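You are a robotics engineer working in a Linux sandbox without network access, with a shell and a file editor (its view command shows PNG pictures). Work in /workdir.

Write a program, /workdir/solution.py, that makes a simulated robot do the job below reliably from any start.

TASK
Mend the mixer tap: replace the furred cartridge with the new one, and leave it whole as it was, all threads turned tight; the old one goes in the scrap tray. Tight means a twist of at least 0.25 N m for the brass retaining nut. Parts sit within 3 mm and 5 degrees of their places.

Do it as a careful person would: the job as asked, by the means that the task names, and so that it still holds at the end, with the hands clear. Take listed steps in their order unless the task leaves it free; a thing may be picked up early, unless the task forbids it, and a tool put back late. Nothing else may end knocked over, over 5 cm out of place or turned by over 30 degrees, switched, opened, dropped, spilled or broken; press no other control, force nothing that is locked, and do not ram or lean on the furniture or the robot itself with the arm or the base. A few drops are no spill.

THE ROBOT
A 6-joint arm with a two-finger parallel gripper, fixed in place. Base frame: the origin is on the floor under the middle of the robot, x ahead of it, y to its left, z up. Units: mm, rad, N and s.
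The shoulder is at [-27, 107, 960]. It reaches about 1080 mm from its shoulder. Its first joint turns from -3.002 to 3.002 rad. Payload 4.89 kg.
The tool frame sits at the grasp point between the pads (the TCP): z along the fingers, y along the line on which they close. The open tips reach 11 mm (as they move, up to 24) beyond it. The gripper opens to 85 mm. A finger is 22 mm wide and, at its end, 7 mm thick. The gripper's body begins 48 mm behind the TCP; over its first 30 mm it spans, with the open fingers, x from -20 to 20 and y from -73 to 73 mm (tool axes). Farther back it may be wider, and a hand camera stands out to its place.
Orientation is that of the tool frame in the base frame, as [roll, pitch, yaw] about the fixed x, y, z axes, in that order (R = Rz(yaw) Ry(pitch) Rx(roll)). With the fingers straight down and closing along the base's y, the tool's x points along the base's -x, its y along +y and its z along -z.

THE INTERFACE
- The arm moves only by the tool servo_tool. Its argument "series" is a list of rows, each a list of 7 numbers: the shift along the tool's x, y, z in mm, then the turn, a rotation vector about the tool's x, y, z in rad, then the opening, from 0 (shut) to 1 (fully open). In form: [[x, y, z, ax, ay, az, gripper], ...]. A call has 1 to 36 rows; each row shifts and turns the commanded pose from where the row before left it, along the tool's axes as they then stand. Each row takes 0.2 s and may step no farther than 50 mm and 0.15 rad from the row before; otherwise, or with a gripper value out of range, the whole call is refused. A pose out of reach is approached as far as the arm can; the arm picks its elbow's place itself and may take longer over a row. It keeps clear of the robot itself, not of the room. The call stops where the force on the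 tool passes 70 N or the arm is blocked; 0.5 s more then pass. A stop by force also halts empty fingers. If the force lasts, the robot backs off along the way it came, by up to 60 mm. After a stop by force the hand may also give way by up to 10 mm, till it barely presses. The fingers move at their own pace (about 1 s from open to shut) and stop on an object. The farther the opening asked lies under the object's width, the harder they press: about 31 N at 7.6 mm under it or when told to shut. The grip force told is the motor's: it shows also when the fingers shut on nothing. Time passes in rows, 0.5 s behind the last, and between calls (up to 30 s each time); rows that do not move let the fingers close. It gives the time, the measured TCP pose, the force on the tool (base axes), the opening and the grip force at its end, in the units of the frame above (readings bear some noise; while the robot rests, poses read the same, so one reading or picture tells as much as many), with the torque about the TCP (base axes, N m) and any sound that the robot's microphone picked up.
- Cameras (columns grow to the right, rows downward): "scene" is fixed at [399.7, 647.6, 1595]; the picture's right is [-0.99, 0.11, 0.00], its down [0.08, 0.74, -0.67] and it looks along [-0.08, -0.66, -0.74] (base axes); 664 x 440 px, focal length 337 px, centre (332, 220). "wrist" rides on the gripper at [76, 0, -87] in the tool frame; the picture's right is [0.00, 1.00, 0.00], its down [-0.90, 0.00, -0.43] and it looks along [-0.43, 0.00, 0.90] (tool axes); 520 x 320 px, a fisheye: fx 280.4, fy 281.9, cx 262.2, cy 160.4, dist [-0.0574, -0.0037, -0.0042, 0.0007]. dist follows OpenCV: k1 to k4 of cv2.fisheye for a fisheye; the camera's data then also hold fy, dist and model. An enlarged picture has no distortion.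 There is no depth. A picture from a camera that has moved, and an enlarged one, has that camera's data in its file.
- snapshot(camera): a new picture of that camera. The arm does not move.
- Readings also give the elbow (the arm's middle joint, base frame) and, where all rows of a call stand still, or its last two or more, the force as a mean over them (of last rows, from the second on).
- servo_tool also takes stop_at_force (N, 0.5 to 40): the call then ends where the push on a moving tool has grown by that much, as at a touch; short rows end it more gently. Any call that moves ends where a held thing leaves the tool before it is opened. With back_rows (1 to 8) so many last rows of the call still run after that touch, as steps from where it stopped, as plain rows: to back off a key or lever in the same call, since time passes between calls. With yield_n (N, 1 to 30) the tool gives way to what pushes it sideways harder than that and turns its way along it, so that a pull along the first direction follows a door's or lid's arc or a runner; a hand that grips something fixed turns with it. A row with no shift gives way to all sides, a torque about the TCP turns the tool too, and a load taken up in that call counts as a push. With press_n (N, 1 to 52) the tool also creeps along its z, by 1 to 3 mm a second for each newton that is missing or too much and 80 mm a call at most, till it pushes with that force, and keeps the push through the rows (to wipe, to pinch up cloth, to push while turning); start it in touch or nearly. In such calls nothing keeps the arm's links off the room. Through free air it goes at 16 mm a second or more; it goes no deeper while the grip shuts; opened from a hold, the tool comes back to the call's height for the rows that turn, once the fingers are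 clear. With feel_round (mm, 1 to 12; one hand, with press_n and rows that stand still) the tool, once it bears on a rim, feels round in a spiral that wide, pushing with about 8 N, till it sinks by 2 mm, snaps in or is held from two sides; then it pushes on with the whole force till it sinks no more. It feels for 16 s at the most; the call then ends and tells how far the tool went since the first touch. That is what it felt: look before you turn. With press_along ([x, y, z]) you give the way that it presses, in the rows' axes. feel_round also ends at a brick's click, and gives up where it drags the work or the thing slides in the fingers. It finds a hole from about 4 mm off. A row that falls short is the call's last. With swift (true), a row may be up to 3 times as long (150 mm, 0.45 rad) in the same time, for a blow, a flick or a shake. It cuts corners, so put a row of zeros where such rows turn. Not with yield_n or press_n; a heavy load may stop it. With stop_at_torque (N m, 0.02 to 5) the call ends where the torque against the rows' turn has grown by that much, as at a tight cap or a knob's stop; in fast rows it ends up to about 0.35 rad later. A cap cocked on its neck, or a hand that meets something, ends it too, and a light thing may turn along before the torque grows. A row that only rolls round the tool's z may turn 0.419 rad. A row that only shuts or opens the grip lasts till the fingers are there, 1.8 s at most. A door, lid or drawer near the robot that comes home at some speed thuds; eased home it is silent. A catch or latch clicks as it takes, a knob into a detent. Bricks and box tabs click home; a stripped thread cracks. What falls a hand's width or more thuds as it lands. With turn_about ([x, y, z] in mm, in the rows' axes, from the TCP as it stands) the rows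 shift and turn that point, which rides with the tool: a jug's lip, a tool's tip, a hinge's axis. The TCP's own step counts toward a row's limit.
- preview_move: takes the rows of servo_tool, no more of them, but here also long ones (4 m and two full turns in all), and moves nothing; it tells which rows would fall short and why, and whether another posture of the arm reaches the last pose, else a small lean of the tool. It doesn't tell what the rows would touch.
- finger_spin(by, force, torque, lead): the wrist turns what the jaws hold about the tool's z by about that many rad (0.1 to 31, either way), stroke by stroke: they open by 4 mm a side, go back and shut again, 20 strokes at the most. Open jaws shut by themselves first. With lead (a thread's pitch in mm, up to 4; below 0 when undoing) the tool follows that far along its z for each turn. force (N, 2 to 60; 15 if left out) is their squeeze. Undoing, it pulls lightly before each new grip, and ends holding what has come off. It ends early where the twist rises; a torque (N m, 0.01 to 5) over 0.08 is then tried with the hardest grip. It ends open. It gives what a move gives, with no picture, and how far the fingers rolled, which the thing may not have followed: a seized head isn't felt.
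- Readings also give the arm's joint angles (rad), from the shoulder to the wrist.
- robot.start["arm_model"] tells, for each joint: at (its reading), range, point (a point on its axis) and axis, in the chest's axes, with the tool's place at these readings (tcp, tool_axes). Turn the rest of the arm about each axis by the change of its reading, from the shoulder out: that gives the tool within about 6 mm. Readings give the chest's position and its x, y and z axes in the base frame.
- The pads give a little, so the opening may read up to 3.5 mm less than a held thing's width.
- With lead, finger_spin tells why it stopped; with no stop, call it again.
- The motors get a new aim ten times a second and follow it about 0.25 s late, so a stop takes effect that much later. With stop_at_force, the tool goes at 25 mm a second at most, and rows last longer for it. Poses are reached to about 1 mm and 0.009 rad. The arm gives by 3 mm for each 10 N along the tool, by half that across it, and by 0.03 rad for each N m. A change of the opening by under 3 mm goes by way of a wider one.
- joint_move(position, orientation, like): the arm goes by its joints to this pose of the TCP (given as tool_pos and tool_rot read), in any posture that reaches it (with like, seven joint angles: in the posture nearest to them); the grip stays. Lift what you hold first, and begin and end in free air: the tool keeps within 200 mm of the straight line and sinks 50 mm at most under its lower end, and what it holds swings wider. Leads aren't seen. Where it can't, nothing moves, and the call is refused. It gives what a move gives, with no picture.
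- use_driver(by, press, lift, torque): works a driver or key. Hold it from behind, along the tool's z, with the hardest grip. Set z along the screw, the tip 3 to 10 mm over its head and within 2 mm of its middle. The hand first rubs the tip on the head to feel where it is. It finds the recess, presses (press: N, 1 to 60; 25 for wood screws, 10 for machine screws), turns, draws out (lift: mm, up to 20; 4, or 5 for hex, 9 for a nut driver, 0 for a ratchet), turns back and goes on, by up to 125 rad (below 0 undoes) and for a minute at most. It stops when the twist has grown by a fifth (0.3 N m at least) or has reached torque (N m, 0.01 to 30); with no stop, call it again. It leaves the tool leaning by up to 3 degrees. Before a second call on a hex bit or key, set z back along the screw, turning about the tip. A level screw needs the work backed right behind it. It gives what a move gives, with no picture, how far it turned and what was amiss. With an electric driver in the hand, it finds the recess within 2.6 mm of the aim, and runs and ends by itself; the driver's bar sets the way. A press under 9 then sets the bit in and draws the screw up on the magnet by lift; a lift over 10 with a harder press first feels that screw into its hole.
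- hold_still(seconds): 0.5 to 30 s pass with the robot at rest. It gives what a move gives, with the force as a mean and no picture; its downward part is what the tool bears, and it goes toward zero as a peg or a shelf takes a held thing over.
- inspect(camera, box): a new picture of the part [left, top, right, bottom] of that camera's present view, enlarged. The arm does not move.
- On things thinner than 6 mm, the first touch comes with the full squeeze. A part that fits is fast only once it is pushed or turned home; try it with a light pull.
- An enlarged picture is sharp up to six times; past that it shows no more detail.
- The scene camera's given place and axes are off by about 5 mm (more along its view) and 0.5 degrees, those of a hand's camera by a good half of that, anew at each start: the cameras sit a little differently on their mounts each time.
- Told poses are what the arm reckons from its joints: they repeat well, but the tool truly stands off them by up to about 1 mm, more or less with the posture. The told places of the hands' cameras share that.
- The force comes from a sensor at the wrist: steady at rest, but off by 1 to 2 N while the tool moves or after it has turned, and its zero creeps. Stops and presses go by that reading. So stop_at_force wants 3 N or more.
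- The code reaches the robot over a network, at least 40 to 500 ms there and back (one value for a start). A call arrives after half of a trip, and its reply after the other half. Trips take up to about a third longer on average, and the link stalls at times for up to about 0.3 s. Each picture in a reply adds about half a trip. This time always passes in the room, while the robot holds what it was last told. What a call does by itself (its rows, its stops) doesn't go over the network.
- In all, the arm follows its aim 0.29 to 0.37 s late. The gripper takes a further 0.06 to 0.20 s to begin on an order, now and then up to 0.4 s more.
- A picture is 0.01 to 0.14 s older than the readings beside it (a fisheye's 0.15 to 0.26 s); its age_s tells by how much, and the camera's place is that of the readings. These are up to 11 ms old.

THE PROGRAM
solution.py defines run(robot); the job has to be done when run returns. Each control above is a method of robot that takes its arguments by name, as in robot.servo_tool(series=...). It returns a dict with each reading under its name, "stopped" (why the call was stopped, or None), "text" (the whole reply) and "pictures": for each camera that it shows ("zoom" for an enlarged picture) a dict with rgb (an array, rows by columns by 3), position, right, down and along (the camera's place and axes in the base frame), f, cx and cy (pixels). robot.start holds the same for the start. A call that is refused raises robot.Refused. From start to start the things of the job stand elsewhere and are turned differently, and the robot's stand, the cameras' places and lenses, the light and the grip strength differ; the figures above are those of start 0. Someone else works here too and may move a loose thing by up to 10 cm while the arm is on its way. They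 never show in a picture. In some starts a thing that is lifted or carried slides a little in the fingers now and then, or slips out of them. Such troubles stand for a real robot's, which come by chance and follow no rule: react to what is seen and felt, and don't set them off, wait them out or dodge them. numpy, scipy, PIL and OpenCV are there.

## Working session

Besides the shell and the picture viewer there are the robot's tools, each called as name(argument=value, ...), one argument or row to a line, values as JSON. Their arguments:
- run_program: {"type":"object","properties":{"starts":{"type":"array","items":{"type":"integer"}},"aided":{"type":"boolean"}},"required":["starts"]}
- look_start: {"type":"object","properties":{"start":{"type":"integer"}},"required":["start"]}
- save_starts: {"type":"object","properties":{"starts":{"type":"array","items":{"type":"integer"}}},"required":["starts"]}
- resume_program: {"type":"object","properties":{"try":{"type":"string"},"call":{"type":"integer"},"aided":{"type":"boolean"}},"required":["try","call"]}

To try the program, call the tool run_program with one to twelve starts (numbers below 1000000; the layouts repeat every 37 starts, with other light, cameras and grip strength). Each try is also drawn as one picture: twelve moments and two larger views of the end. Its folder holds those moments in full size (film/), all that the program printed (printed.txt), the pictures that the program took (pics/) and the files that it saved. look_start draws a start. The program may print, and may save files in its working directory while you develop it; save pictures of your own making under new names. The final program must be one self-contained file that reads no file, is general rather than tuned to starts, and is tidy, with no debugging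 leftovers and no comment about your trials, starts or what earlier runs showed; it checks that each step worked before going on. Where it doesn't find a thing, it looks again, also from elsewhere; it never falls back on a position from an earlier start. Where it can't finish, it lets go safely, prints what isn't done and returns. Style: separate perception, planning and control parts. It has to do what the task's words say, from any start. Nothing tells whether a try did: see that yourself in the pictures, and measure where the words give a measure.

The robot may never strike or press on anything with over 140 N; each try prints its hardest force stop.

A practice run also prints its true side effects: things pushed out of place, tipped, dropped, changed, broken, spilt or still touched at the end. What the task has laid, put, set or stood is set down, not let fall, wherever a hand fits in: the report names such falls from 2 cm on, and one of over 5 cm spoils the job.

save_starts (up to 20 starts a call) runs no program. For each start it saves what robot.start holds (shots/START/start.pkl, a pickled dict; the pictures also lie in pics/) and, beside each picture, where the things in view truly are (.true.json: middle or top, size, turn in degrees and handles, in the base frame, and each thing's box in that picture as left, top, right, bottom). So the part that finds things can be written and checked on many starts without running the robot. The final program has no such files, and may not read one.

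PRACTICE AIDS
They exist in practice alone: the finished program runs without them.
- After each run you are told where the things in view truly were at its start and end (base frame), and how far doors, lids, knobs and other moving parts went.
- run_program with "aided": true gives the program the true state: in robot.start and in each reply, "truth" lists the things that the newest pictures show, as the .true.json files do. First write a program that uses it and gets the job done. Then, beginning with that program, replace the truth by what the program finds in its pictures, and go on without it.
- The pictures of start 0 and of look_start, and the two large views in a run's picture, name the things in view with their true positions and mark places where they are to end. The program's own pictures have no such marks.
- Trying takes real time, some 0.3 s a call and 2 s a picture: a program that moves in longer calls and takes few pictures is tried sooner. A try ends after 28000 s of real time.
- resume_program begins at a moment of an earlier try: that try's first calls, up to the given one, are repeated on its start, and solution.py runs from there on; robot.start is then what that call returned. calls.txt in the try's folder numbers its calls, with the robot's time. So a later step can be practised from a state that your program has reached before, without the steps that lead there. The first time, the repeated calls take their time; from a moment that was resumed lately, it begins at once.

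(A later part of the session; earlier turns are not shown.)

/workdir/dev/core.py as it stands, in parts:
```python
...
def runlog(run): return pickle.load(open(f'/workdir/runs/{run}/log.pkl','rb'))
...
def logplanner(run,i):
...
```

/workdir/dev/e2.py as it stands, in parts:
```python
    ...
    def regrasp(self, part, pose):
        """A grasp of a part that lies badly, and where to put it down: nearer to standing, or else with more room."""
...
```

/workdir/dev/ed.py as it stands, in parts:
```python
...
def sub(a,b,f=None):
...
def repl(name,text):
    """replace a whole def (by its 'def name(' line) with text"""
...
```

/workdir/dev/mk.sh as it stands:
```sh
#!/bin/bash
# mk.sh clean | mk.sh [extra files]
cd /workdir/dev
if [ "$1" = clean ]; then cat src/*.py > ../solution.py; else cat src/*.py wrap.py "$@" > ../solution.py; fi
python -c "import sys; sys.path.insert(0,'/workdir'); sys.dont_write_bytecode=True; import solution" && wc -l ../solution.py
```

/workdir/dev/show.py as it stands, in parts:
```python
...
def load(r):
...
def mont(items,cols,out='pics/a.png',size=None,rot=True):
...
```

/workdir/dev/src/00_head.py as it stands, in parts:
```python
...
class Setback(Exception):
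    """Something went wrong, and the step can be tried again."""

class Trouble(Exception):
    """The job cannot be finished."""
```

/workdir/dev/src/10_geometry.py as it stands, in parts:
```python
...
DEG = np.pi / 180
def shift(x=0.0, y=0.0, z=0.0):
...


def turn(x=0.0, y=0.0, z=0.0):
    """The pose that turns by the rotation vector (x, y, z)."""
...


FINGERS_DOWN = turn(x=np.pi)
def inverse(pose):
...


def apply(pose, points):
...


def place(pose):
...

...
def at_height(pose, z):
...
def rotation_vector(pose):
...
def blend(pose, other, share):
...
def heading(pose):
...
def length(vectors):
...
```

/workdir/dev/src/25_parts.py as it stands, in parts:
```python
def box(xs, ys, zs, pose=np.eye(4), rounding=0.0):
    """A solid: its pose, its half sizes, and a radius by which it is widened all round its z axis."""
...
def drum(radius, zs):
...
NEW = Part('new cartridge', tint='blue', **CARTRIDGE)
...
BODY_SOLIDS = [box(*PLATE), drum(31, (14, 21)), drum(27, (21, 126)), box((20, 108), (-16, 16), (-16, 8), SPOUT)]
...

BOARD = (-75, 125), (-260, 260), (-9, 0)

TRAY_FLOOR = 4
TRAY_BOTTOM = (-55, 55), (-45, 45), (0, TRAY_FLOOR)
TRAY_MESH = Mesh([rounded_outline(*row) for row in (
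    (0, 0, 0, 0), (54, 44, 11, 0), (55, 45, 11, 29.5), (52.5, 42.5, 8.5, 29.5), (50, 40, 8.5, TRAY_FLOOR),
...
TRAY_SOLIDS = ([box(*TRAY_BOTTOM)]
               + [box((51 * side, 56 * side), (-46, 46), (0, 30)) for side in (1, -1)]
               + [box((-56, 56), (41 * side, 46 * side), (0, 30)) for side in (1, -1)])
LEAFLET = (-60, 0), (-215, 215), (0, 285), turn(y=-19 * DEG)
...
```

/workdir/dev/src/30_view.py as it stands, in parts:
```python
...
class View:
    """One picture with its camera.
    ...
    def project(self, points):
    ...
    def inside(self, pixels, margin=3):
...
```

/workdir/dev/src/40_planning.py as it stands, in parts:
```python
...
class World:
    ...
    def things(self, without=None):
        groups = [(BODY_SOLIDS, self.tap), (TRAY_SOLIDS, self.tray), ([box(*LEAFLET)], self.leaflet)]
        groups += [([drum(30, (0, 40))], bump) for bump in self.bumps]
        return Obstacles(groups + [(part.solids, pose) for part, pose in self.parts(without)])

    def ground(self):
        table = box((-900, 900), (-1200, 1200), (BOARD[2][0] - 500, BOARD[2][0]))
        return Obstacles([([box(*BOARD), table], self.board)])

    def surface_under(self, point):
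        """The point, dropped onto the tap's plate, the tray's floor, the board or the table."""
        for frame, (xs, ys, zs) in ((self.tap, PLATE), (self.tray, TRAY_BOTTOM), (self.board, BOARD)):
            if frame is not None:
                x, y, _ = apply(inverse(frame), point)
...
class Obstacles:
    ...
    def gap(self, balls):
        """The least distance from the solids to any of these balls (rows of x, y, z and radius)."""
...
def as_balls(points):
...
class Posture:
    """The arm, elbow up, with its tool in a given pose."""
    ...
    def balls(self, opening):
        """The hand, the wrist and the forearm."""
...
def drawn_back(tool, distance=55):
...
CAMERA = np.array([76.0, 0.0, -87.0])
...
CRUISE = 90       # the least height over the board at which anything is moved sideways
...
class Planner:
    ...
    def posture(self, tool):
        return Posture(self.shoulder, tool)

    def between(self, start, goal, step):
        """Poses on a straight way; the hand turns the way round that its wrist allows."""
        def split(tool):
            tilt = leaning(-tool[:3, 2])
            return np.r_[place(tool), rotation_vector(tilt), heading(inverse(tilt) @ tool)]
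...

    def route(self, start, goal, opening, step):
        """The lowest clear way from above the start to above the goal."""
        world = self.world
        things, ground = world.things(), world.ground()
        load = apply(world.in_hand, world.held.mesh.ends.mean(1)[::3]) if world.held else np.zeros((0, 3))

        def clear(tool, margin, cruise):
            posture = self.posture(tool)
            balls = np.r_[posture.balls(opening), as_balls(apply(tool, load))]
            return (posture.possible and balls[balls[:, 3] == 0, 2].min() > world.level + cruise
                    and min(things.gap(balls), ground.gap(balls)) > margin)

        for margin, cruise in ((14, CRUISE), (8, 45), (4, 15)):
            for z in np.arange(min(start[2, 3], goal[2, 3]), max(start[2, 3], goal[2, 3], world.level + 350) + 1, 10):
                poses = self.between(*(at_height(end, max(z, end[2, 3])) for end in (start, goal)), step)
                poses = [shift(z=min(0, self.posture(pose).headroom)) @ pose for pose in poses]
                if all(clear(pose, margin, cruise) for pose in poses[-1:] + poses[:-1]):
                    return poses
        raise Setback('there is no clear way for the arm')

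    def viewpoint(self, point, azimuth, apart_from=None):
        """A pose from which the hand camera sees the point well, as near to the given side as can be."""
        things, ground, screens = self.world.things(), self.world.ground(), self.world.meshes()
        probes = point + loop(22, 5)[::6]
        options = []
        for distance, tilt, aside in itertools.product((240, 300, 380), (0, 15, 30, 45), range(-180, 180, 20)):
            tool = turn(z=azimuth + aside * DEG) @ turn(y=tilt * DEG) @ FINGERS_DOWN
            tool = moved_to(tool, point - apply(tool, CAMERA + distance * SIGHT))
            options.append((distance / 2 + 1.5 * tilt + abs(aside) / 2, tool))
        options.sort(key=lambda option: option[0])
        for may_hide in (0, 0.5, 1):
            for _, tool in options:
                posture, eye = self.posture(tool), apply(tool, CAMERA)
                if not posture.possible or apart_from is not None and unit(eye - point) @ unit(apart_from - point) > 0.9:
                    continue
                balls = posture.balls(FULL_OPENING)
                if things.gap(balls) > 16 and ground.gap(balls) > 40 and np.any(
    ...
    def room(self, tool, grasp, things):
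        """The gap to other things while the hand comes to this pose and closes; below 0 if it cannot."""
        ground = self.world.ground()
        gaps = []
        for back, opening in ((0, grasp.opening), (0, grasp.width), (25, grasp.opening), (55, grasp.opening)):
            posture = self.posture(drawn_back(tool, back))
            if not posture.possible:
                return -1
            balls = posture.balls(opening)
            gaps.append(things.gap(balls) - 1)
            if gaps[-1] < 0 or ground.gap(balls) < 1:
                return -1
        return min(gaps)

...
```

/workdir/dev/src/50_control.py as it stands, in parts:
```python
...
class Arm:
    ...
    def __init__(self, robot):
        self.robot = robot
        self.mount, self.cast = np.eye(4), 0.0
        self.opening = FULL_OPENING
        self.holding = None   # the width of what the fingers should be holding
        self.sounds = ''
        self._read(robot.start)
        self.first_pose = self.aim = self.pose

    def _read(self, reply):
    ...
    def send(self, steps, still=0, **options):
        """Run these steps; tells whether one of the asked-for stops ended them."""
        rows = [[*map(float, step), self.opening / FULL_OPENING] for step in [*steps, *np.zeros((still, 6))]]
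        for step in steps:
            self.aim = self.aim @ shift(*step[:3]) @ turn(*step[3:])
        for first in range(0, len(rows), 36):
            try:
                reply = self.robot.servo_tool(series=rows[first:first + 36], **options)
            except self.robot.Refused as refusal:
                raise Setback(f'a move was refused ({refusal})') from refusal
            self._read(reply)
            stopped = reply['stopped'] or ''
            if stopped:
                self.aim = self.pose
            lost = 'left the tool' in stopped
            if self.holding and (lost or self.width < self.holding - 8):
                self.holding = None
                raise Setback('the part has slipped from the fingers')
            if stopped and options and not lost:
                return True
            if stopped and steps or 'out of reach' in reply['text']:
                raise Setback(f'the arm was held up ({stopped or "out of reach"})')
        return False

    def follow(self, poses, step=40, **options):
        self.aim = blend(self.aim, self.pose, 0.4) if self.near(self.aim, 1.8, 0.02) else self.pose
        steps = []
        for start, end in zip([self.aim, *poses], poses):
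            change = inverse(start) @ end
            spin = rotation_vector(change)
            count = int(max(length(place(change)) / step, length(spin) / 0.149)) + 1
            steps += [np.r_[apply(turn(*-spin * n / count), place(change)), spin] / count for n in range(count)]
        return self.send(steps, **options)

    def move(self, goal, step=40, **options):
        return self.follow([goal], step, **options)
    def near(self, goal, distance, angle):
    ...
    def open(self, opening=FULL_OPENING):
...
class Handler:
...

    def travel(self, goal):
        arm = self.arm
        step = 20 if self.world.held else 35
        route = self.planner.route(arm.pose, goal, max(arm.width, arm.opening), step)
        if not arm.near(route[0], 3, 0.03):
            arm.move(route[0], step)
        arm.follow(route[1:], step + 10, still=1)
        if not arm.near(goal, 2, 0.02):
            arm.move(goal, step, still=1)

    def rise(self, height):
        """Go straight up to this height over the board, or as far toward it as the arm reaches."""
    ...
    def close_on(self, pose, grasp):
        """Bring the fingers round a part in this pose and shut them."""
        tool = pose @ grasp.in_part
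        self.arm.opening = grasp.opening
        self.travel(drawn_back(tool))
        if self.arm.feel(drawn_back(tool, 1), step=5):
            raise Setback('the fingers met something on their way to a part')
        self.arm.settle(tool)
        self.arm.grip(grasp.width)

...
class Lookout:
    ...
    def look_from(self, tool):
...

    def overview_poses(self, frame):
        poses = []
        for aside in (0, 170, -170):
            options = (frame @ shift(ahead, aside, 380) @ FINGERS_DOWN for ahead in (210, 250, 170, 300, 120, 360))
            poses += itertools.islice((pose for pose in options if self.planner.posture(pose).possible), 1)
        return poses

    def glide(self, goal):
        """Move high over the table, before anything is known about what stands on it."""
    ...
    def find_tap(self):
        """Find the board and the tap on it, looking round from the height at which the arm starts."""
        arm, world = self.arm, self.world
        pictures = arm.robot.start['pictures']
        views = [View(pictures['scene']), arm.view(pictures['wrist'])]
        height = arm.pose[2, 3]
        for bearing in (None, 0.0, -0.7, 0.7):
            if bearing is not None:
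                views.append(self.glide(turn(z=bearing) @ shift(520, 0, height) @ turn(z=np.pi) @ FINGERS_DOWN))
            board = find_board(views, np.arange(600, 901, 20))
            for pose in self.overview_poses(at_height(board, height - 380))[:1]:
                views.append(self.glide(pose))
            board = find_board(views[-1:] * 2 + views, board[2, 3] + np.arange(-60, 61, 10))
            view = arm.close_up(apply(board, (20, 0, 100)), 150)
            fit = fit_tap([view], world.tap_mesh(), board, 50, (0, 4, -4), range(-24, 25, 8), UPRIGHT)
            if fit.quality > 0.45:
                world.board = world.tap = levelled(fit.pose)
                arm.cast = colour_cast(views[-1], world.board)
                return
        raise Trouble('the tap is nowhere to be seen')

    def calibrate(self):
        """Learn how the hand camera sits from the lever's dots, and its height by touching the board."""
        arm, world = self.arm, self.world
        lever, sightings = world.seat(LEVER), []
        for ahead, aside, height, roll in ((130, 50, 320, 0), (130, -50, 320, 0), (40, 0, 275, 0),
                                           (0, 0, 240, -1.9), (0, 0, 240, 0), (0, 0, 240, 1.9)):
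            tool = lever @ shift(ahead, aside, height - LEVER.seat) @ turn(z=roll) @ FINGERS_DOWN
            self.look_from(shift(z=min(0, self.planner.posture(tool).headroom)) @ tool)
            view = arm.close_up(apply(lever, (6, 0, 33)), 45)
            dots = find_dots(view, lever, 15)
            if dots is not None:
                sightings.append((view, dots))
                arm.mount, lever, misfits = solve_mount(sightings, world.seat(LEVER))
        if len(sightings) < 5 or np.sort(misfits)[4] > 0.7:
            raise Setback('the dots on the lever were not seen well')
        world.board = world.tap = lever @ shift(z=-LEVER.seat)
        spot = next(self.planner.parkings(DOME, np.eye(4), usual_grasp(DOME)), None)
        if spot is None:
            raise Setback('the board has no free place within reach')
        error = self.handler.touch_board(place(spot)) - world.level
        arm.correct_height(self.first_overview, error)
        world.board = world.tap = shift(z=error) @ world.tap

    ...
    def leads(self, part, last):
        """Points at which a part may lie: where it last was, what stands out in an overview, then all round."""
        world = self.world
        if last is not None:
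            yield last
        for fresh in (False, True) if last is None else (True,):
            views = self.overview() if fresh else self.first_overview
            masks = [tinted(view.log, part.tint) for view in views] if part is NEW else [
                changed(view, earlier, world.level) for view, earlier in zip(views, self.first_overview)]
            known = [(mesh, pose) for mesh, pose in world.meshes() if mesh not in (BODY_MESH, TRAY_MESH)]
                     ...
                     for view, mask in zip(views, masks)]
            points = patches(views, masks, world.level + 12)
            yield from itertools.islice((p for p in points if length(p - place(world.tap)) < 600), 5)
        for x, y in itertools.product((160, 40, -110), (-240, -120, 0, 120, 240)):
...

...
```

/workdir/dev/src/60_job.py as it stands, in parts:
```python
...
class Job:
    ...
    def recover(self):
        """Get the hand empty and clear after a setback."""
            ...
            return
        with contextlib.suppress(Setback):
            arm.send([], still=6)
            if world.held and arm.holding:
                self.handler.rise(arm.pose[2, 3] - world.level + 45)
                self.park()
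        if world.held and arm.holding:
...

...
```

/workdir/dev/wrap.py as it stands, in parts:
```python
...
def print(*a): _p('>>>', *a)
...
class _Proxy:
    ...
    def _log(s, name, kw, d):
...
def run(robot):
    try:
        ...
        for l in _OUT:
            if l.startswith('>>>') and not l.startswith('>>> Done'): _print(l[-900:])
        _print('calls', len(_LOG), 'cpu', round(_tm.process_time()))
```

View /workdir/dev/o.png

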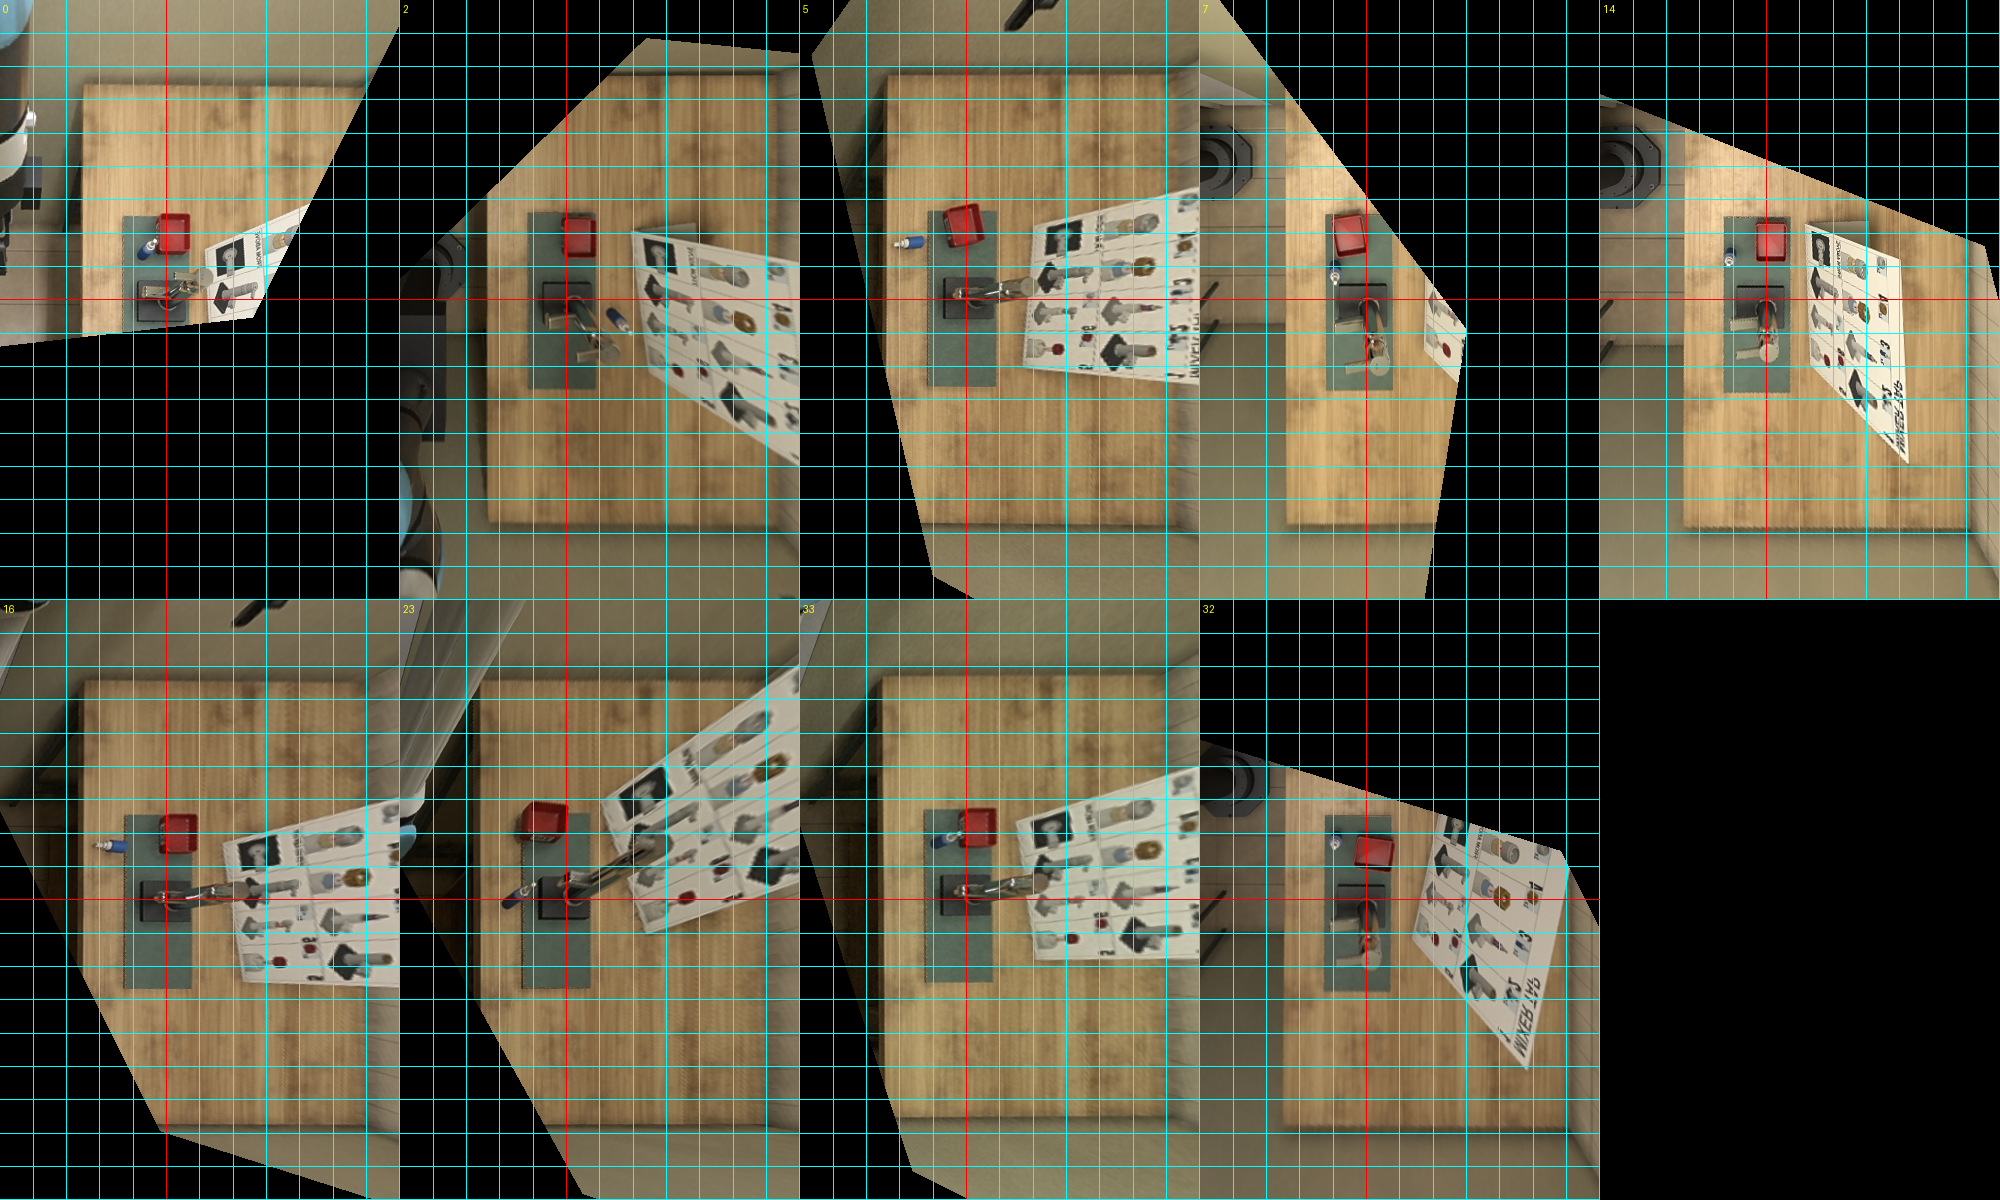

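```bash
cd /workdir/runs; for f in $(grep -l "slipped" 01[3-7]_*/trace.txt); do echo "== $f"; n=$(grep -n "slipped" $f | head -1 | cut -d: -f1); sed -n "$((n-4)),$((n+9))p" $f | grep -v "recover\|let_go\|look_from\|close_up" | sed -e 's/, / /g' -e 's/  */ /g' -e 's/Tz=.* w=/w=/' | cut -c1-150; done
```

```text
== 016_start0/trace.txt
[40] close_on/settle n2 t=85.3 p=[830.3 374.5 925.5] F=[-0.2 -0.3 0.2] w=65.3 j6=0.298 
[41] close_on/grip n1 t=87.0 p=[830.3 374.5 925.6] F=[-0.3 0.0 0.1] w=48.8 j6=0.298 
[42] lift_off/take_off n5 t=88.8 p=[830.6 374.8 932.7] F=[-0.5 -0.2 -1.5] w=48.8 j6=0.298 pop 
[43] lift_off/take_off n6 t=91.2 p=[830.1 374.9 967.5] F=[0.0 -0.4 -0.2] w=34.5 j6=0.298 thud stopped in row 6: the held thing left the tool; the comm
>>> Setback (take off the lever): the part has slipped from the fingers.
>>> While clearing the hand: the part has slipped from the fingers.
 TRUE heat limiter ring [830.0 375.0 906.0] -91.0 0 [901.0 912.0]
 TRUE brass retaining nut [830.0 375.0 885.0] -90.0 0 [877.0 894.0]
 TRUE tap lever [258.0 39.0 21.0] -166.0 0 [0.0 41.0]
== 016_start1/trace.txt
[61] lift_off/take_off n6 t=113.2 p=[852.1 -320.4 968.4] F=[-0.4 0.7 -0.3] w=32.0 j6=0.25 
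 * parking limiter ring -> [ 714.6 -366.8 748.8] b[ 65. 130. 0.] h-0.1 l0.0 0.2s
[62] set_down/travel n9 t=116.1 p=[715.0 -366.9 954.0] F=[0.0 0.3 -0.4] w=32.0 j6=0.105 
[63] set_down/travel n8 t=118.7 p=[715.0 -366.5 824.4] F=[0.3 0.4 -0.2] w=17.3 j6=0.094 thud stopped in row 8: the held thing left the tool; the comma
>>> Setback (take off the limiter ring): the part has slipped from the fingers.
>>> While clearing the hand: the part has slipped from the fingers.
 TRUE heat limiter ring [715.0 -367.0 754.0] -95.0 0 [749.0 760.0]
 * fit_standing limiter ring -> Fit([0. 0. 0.] b[ 829.8 375.4 -748.8] h-0.0 l0.0 q=0.00 seen=0) 0.1s
== 016_start28/trace.txt
[393] close_on/settle n2 t=733.2 p=[764.6 496.1 771.3] F=[0.1 0.1 0.0] w=65.1 j6=0.456 
[394] close_on/grip n1 t=734.7 p=[764.5 496.0 771.5] F=[0.3 0.1 -0.4] w=48.8 j6=0.456 
[395] install/pick n5 t=736.5 p=[764.4 495.7 795.7] F=[-0.7 0.2 -1.6] w=48.8 j6=0.456 
[396] install/travel n9 t=739.2 p=[764.8 496.1 955.7] F=[-0.2 -0.1 -0.7] w=33.9 j6=0.456 thud 
>>> Setback (fit the lever): the part has slipped from the fingers.
>>> While clearing the hand: the part has slipped from the fingers.
 TRUE tap lever [743.0 500.0 770.0] -95.0 0 [749.0 790.0]
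 * fit_standing lever -> Fit([0. 0. 0.] b[ 830.2 375.2 -748.6] h180.0 l0.0 q=0.00 seen=0) 0.2s
== 016_start7/trace.txt
[130] lift_off/take_off n5 t=256.8 p=[817.1 -357.0 917.2] F=[-2.9 6.0 -2.4] w=41.9 j6=-1.908 
[131] lift_off/take_off n9 t=259.4 p=[817.1 -356.8 968.1] F=[-2.5 6.2 -2.4] w=41.9 j6=-1.908 
 * parking retaining nut -> [ 687.2 -550.9 748.6] b[-45. 230. 0.] h0.1 l0.0 0.1s
[132] set_down/travel n16 t=260.5 p=[817.2 -356.5 968.2] F=[-2.3 6.6 -2.0] w=27.2 j6=-1.899 stopped in row 2: the held thing left the tool; the comman
>>> Setback (take off the retaining nut): the part has slipped from the fingers.
>>> While clearing the hand: the part has slipped from the fingers.
 TRUE new cartridge [671.0 -368.0 789.0] -31.0 0 [749.0 829.0]
 TRUE heat limiter ring [764.0 -472.0 754.0] -135.0 0 [749.0 760.0]
 TRUE brass retaining nut [816.0 -358.0 895.0] -6.0 15 [879.0 911.0]
== 017_start30/trace.txt
[181] close_on/settle n2 t=385.4 p=[744.7 163.5 802.2] F=[0.1 0.1 -0.4] w=51.2 j6=-1.056 
[182] close_on/grip n1 t=387.0 p=[744.6 163.5 802.7] F=[0.2 0.2 0.6] w=34.7 j6=-1.054 
[183] bring/pick n8 t=389.5 p=[744.1 163.5 840.5] F=[0.2 0.4 -1.6] w=34.7 j6=-1.054 
[184] bring/travel n5 t=391.8 p=[743.8 163.5 929.0] F=[0.3 0.1 -0.9] w=20.3 j6=-1.054 stopped in row 5: the held thing left the tool; the commanded po
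>>> Setback (fit the new cartridge): the part has slipped from the fingers.
 TRUE new cartridge [614.0 -139.0 757.0] 55.0 90 [737.0 778.0]
 * fit_standing new cartridge -> Fit([0. 0. 0.] b[ 830.5 373.7 -748.7] h-0.0 l0.0 q=0.00 seen=0) 0.2s
 * examine new cartridge -> None 1.1s
== 017_start5/trace.txt
[200] close_on/feel n11 {'stop_at_force': 5} t=394.6 p=[824.5 474.1 774.3] F=[0.1 0.1 0.3] w=58.2 j6=1.463 
[201] close_on/settle n2 t=395.8 p=[824.6 474.0 773.3] F=[0.0 0.0 0.0] w=58.2 j6=1.463 
[202] close_on/grip n1 t=397.4 p=[824.7 474.1 773.5] F=[-0.3 0.2 0.7] w=41.9 j6=1.454 
[203] bring/pick n5 t=399.1 p=[824.7 474.3 796.3] F=[-0.2 0.0 -0.5] w=27.2 j6=1.454 
>>> Setback (fit the retaining nut): the part has slipped from the fingers.
 TRUE brass retaining nut [823.0 474.0 758.0] -151.0 0 [749.0 766.0]
 * fit_standing retaining nut -> Fit([809.7 475.3 771.4] b[ 20.1 -100.6 22.6] h-61.2 l0.1 q=0.34 seen=473) 0.2s
```

```bash
cd /workdir/dev; cat > t1.py <<'E'
from core import *
run='017_start30'; L=runlog(run)
P=logplanner(run,200); w=P.world
for i in (198,200,203,206,209,212,216):
    r=L[i]['reply']; T=shift(*r['tool_pos']); T[:3,:3]=Rotation.from_euler('xyz',r['tool_rot']).as_matrix()
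    b=P.posture(T).balls(85); loc=apply(inverse(w.board),b[:,:3]); k=np.argmax(loc[:,1]+b[:,3]); print(i,loc[k],b[k,3],loc[k,1]+b[k,3])
import json
# rack: floor/side views
out=[]
for s in (7,14,32,29,21,36,1,24):
    st=pickle.load(open(f'/workdir/shots/{s}/start.pkl','rb'))
    T={}
    for c in ('scene','wrist'):
        for t in json.load(open(f'/workdir/shots/{s}/pics/000_{c}.true.json'))['things']: T[t['name']]=t
    d=T.get('chrome dome cover'); l=T.get('tap lever')
    B=shift(*d['centre'][:2],749)@turn(z=(l['yaw']-90)*DEG)
    v=View(st['pictures']['scene']); im=v.rgb.copy()
    for x,y,c in ((450,-665,(255,0,0)),(450,-400,(0,255,0)),(450,-300,(0,0,255)),(550,-400,(255,255,0))):
        p=v.project(apply(B,[(x,y,z) for z in range(-749,700,30)]))
        for q in p[v.inside(p)]: cv2.circle(im,tuple(q.astype(int)),1,c,-1)
    out.append((str(s),cv2.resize(im,None,fx=.7,fy=.7)))
mont(out,4,'o.png')
E
python t1.py
```

```text
198 [368.74 587.26 391.01] 62.0 649.2582516082648
200 [320.36 618.81 398.05] 62.0 680.8144883469866
203 [313.82 618.5  433.33] 62.0 680.5027192618105
206 [310.06 618.88 455.18] 62.0 680.8773291020894
209 [307.06 618.51 470.85] 62.0 680.5139649516511
212 [304.04 618.58 488.27] 62.0 680.5754708147914
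216 [301.36 618.64 515.49] 62.0 680.6440030410307
```

View /workdir/dev/o.png

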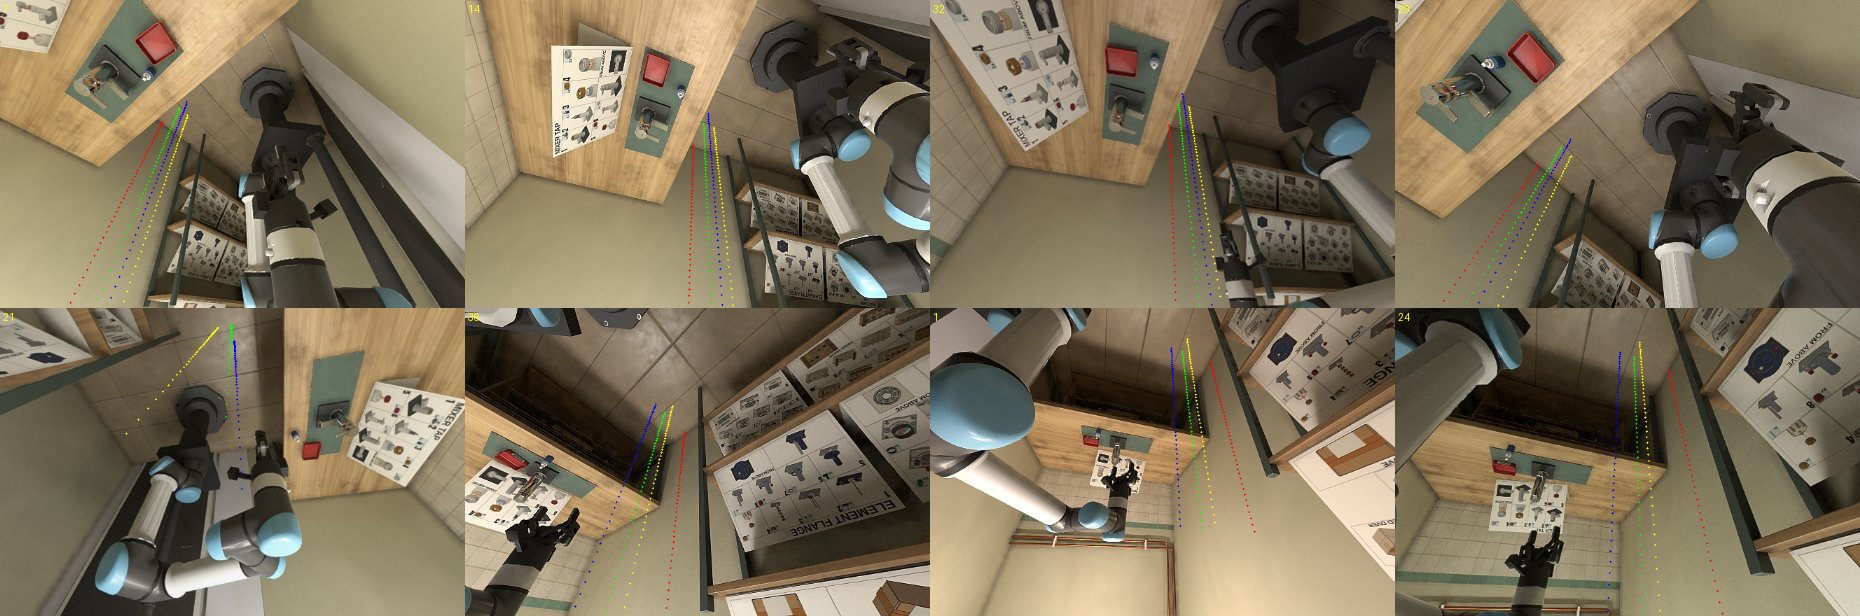

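```bash
cd /workdir/dev; cp -r src src_017; cat > e1.py <<'E'
from ed import *
sub("BOARD = (-75, 125), (-260, 260), (-9, 0)\n","""BOARD = (-75, 125), (-260, 260), (-9, 0)
BENCH = (-600, 245), (-668, 668), (-500, -9)   # in the board's frame; it fills an alcove
WALLS = [box(xs, ys, (-500, 1500)) for xs, ys in (((-900, -600), (-900, 900)),
                                                   ((-900, 1200), (668, 1200)), ((-900, 1200), (-1200, -668)))]
""")
sub("""        groups = [(BODY_SOLIDS, self.tap), (TRAY_SOLIDS, self.tray), ([box(*LEAFLET)], self.leaflet)]
        groups += [([drum(30, (0, 40))], bump) for bump in self.bumps]
""","""        groups = [(BODY_SOLIDS, self.tap), (TRAY_SOLIDS, self.tray), ([box(*LEAFLET)], self.leaflet),
                  (WALLS, self.board), *(([drum(30, (0, 40))], bump) for bump in self.bumps)]
""")
repl('ground','''
    def ground(self):
        return Obstacles([([box(*BOARD), box(*BENCH)], self.board)])

    def on_bench(self, point):
        x, y, _ = apply(inverse(self.board), point)
        return BENCH[0][0] < x < BENCH[0][1] + 10 and abs(y) < BENCH[1][1]
''')
repl('route','''
    def route(self, start, goal, opening, step):
        """The lowest clear way from above the start to above the goal, or None."""
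        world = self.world
        things, ground = world.things(), world.ground()
        load = apply(world.in_hand, world.held.mesh.ends.mean(1)[::3]) if world.held else np.zeros((0, 3))

        def clear(tool, margin, cruise):
            posture = self.posture(tool)
            balls = np.r_[posture.balls(opening), as_balls(apply(tool, load))]
            return (posture.possible and balls[balls[:, 3] == 0, 2].min() > world.level + cruise
                    and min(things.gap(balls), ground.gap(balls)) > margin)

        for margin, cruise in ((14, CRUISE), (8, 45), (3, 15)):
            for z in np.arange(min(start[2, 3], goal[2, 3]), max(start[2, 3], goal[2, 3], world.level + 350) + 1, 10):
                poses = self.between(*(at_height(end, max(z, end[2, 3])) for end in (start, goal)), step)
                poses = [self.lowered(pose) for pose in poses]
                if all(clear(pose, margin, cruise) for pose in poses[-1:] + poses[:-1]):
                    return poses
        return None

    def routes(self, start, goal, opening, step):
        """The legs of a way to the goal: straight if that is clear, or else by the open space before the board."""
        for stops in ([], *([pose] for pose in self.overview_poses(self.world.board))):
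            legs = [self.route(a, b, opening, step) for a, b in zip([start, *stops], [*stops, goal])]
            if all(legs):
                return legs
        raise Setback('there is no clear way for the arm')

    def overview_poses(self, board):
        poses = []
        for aside in (0, 170, -170):
            options = (board @ shift(ahead, aside, 380) @ FINGERS_DOWN for ahead in (210, 250, 170, 300, 120, 360))
            poses += itertools.islice((pose for pose in options if self.posture(pose).possible), 1)
        return poses
''')
sub('''        return Posture(self.shoulder, tool)
''','''        return Posture(self.shoulder, tool)

    def lowered(self, tool):
        """The pose, brought down as far as is needed for the arm to reach it."""
        return shift(z=min(0, self.posture(tool).headroom)) @ tool
''')
sub('''    def overview_poses(self, frame):
        poses = []
        for aside in (0, 170, -170):
            options = (frame @ shift(ahead, aside, 380) @ FINGERS_DOWN for ahead in (210, 250, 170, 300, 120, 360))
            poses += itertools.islice((pose for pose in options if self.planner.posture(pose).possible), 1)
        return poses

''','')
s=open('src/50_control.py').read().replace('self.overview_poses(','self.planner.overview_poses('); open('src/50_control.py','w').write(s)
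sub("self.look_from(shift(z=min(0, self.planner.posture(tool).headroom)) @ tool)","self.look_from(self.planner.lowered(tool))")
sub("""                tool = pose @ grasp.in_part
                self.handler.travel(shift(z=min(CRUISE, self.planner.posture(tool).headroom)) @ tool)
""","""                self.handler.travel(self.planner.lowered(shift(z=CRUISE) @ pose @ grasp.in_part))
""")
repl('travel','''
    def travel(self, goal):
        arm = self.arm
        step = 20 if self.world.held else 35
        for leg in self.planner.routes(arm.pose, goal, max(arm.width, arm.opening), step):
            if not arm.near(leg[0], 3, 0.03):
                arm.move(leg[0], step)
            arm.follow(leg[1:], step + 10, still=1)
        if not arm.near(goal, 2, 0.02):
            arm.move(goal, step, still=1)
''')
sub("            gaps.append(things.gap(balls) - 1)\n","            gaps.append(things.gap(balls) - 1 - back / 14)\n")
sub("if length(p - place(world.tap)) < 600), 5)","if world.on_bench(p)), 5)")
sub("""        for bearing in (None, 0.0, -0.7, 0.7):
            if bearing is not None:
                views.append(self.glide(turn(z=bearing) @ shift(520, 0, height) @ turn(z=np.pi) @ FINGERS_DOWN))
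""","""        for bearing in (None, 0.0, -1.2, 1.2):
            if bearing is not None:
                views.append(self.glide(shift(480, 0, height) @ turn(z=np.pi + bearing) @ FINGERS_DOWN))
""")
sub("""        return self.send(steps, **options)

    def move(""","""        way_back = [self.pose, *poses]
        try:
            return self.send(steps, **options)
        except Blocked:
            self.back_off(way_back)
            raise

    def back_off(self, way):
        \"\"\"Go back a little along a way on which the arm was held up; it is not to lean on anything again and again.\"\"\"
        def remoteness(pose):
            change = inverse(self.pose) @ pose
            return length(place(change)) + 200 * length(rotation_vector(change))

        earlier = way[max(0, int(np.argmin([remoteness(pose) for pose in way])) - 2)]
        change = inverse(self.pose) @ blend(self.pose, earlier, 50 / max(50, remoteness(earlier)))
        self.send([np.r_[place(change), rotation_vector(change)] / 3] * 3)
        self.blocks += 1
        if self.blocks > 2:
            raise Trouble('something keeps blocking the arm')

    def move(""")
sub("""            if stopped and steps or 'out of reach' in reply['text']:
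                raise Setback(f'the arm was held up ({stopped or "out of reach"})')
""","""            if stopped and steps:
                raise Blocked(f'the arm was held up ({stopped})')
            if 'out of reach' in reply['text']:
                raise Setback('a pose was out of reach')
""")
sub("""        self.sounds = ''
        self._read(""","""        self.sounds = ''
        self.blocks = 0
        self._read(""")
sub('''class Trouble(''','''class Blocked(Setback):
    """The arm has met something on its way."""


class Trouble(''')
sub("""            with contextlib.suppress(Setback):
                self.recover()
        if self.world.board is not None:
            with contextlib.suppress(Setback):
""","""            with contextlib.suppress(Setback, Trouble):
                self.recover()
        if self.world.board is not None:
            with contextlib.suppress(Setback, Trouble):
""")
E
python e1.py; cat > t1.py <<'E'
from core import *
import time
run='017_start30'; L=runlog(run)
P=logplanner(run,200); w=P.world
pose=w.loose[NEW]; t=time.time()
g,goal=P.regrasp(NEW,pose); print(g,goal,time.time()-t); print(pose@g.in_part)
vp=P.viewpoint(apply(pose,NEW.mesh.middle),heading(w.tap)); print(vp)
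vp2=P.viewpoint(apply(pose,NEW.mesh.middle),heading(w.tap),apply(vp,CAMERA)); print(vp2)
print([len(l) for l in P.routes(vp2,drawn_back(pose@g.in_part),85,35)],time.time()-t)
E
OMP_NUM_THREADS=1 python t1.py; grep -h "held up" ../runs/01[3-7]*/trace.txt | cut -c1-170 | sort | uniq -c
```

```text
Grasp(in_part=array([[-0.  ,  0.99,  0.17, -2.46],
       [ 0.  ,  0.17, -0.99, 14.29],
       [-1.  ,  0.  , -0.  , 30.  ],
       [ 0.  ,  0.  ,  0.  ,  1.  ]]), width=35, opening=51) [[ -0.    -0.01   1.   714.38]
 [  0.99   0.17   0.   144.12]
 [ -0.17   0.99   0.01 766.19]
 [  0.     0.     0.     1.  ]] 1.6216535568237305
[[  -0.82    0.57    0.    604.99]
 [   0.57    0.82   -0.   -134.02]
 [  -0.01    0.     -1.    771.85]
 [   0.      0.      0.      1.  ]]
[[  -1.     -0.     -0.    611.11]
 [  -0.      1.      0.   -139.8 ]
 [   0.      0.     -1.    897.33]
 [   0.      0.      0.      1.  ]]
[[  -0.87   -0.      0.5   541.43]
 [  -0.      1.      0.   -140.02]
 [  -0.5     0.     -0.87  877.52]
 [   0.      0.      0.      1.  ]]
[10] 2.267737627029419
      1 >>> Setback (fit the new cartridge): the arm was held up (stopped in row 4: the arm was blocked (forearm on something outside); the commanded pose is now the measured one
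      3 >>> Setback (fit the new cartridge): the arm was held up (stopped in row 4: the arm was blocked; the commanded pose is now the measured one).
      1 >>> Setback (fit the new cartridge): the arm was held up (stopped in row 8: the arm was blocked; the commanded pose is now the measured one).
```

```bash
cd /workdir/dev; cat > drops.py <<'E'


# practice only: lets go of carried parts now and then
SALT = 1; RATE = 1 / 75
Job.ATTEMPTS = 8
_RNG = [None]
def _getattr(s, name):
    def call(**kw):
        job = _J[0]
        if _RNG[0] is None: _RNG[0] = np.random.default_rng([SALT, int(abs(s.start['tool_pos'][0]) * 10), int(abs(s.start['tool_pos'][1]) * 10)])
        if name == 'servo_tool' and job.world.held and job.arm.holding and list(kw) == ['series']:
            rows = [list(r) for r in kw['series']]
            hit = [i for i, r in enumerate(rows) if length(np.array(r[:3])) > 4 and _RNG[0].random() < RATE]
            if hit and s.__dict__.setdefault('_n', {}).get(job.world.held.name, 0) < 2:
                s._n[job.world.held.name] = s._n.get(job.world.held.name, 0) + 1
                k = hit[0]; rows = (rows + [[0] * 6 + rows[-1][6:]] * 3)[:k + 4]
                rows = rows[:k + 1] + [r[:6] + [min(1, (job.arm.holding + 10) / 85)] for r in rows[k + 1:]]
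                d = s._r.servo_tool(series=rows); d['stopped'] = 'DROP: the held thing left the tool'
                s._log(name, dict(series=rows), d)
                print('DROP', len(_LOG) - 1, job.world.held.name, apply(inverse(job.world.board), d['tool_pos']).round()); return d
        d = getattr(s._r, name)(**kw); s._log(name, kw, d); return d
    return call
_Proxy.__getattr__ = _getattr
E
sed -i "s/if l.startswith('>>>') and not l.startswith('>>> Done'): _print(l\[-900:\])/if l.startswith('>>>') and not l.startswith('>>> Done') and not ('slipped' in l and 'SALT' in globals()): _print(l[4:][-900:])/" wrap.py; ./mk.sh drops.py
```

```text
2112 ../solution.py
```

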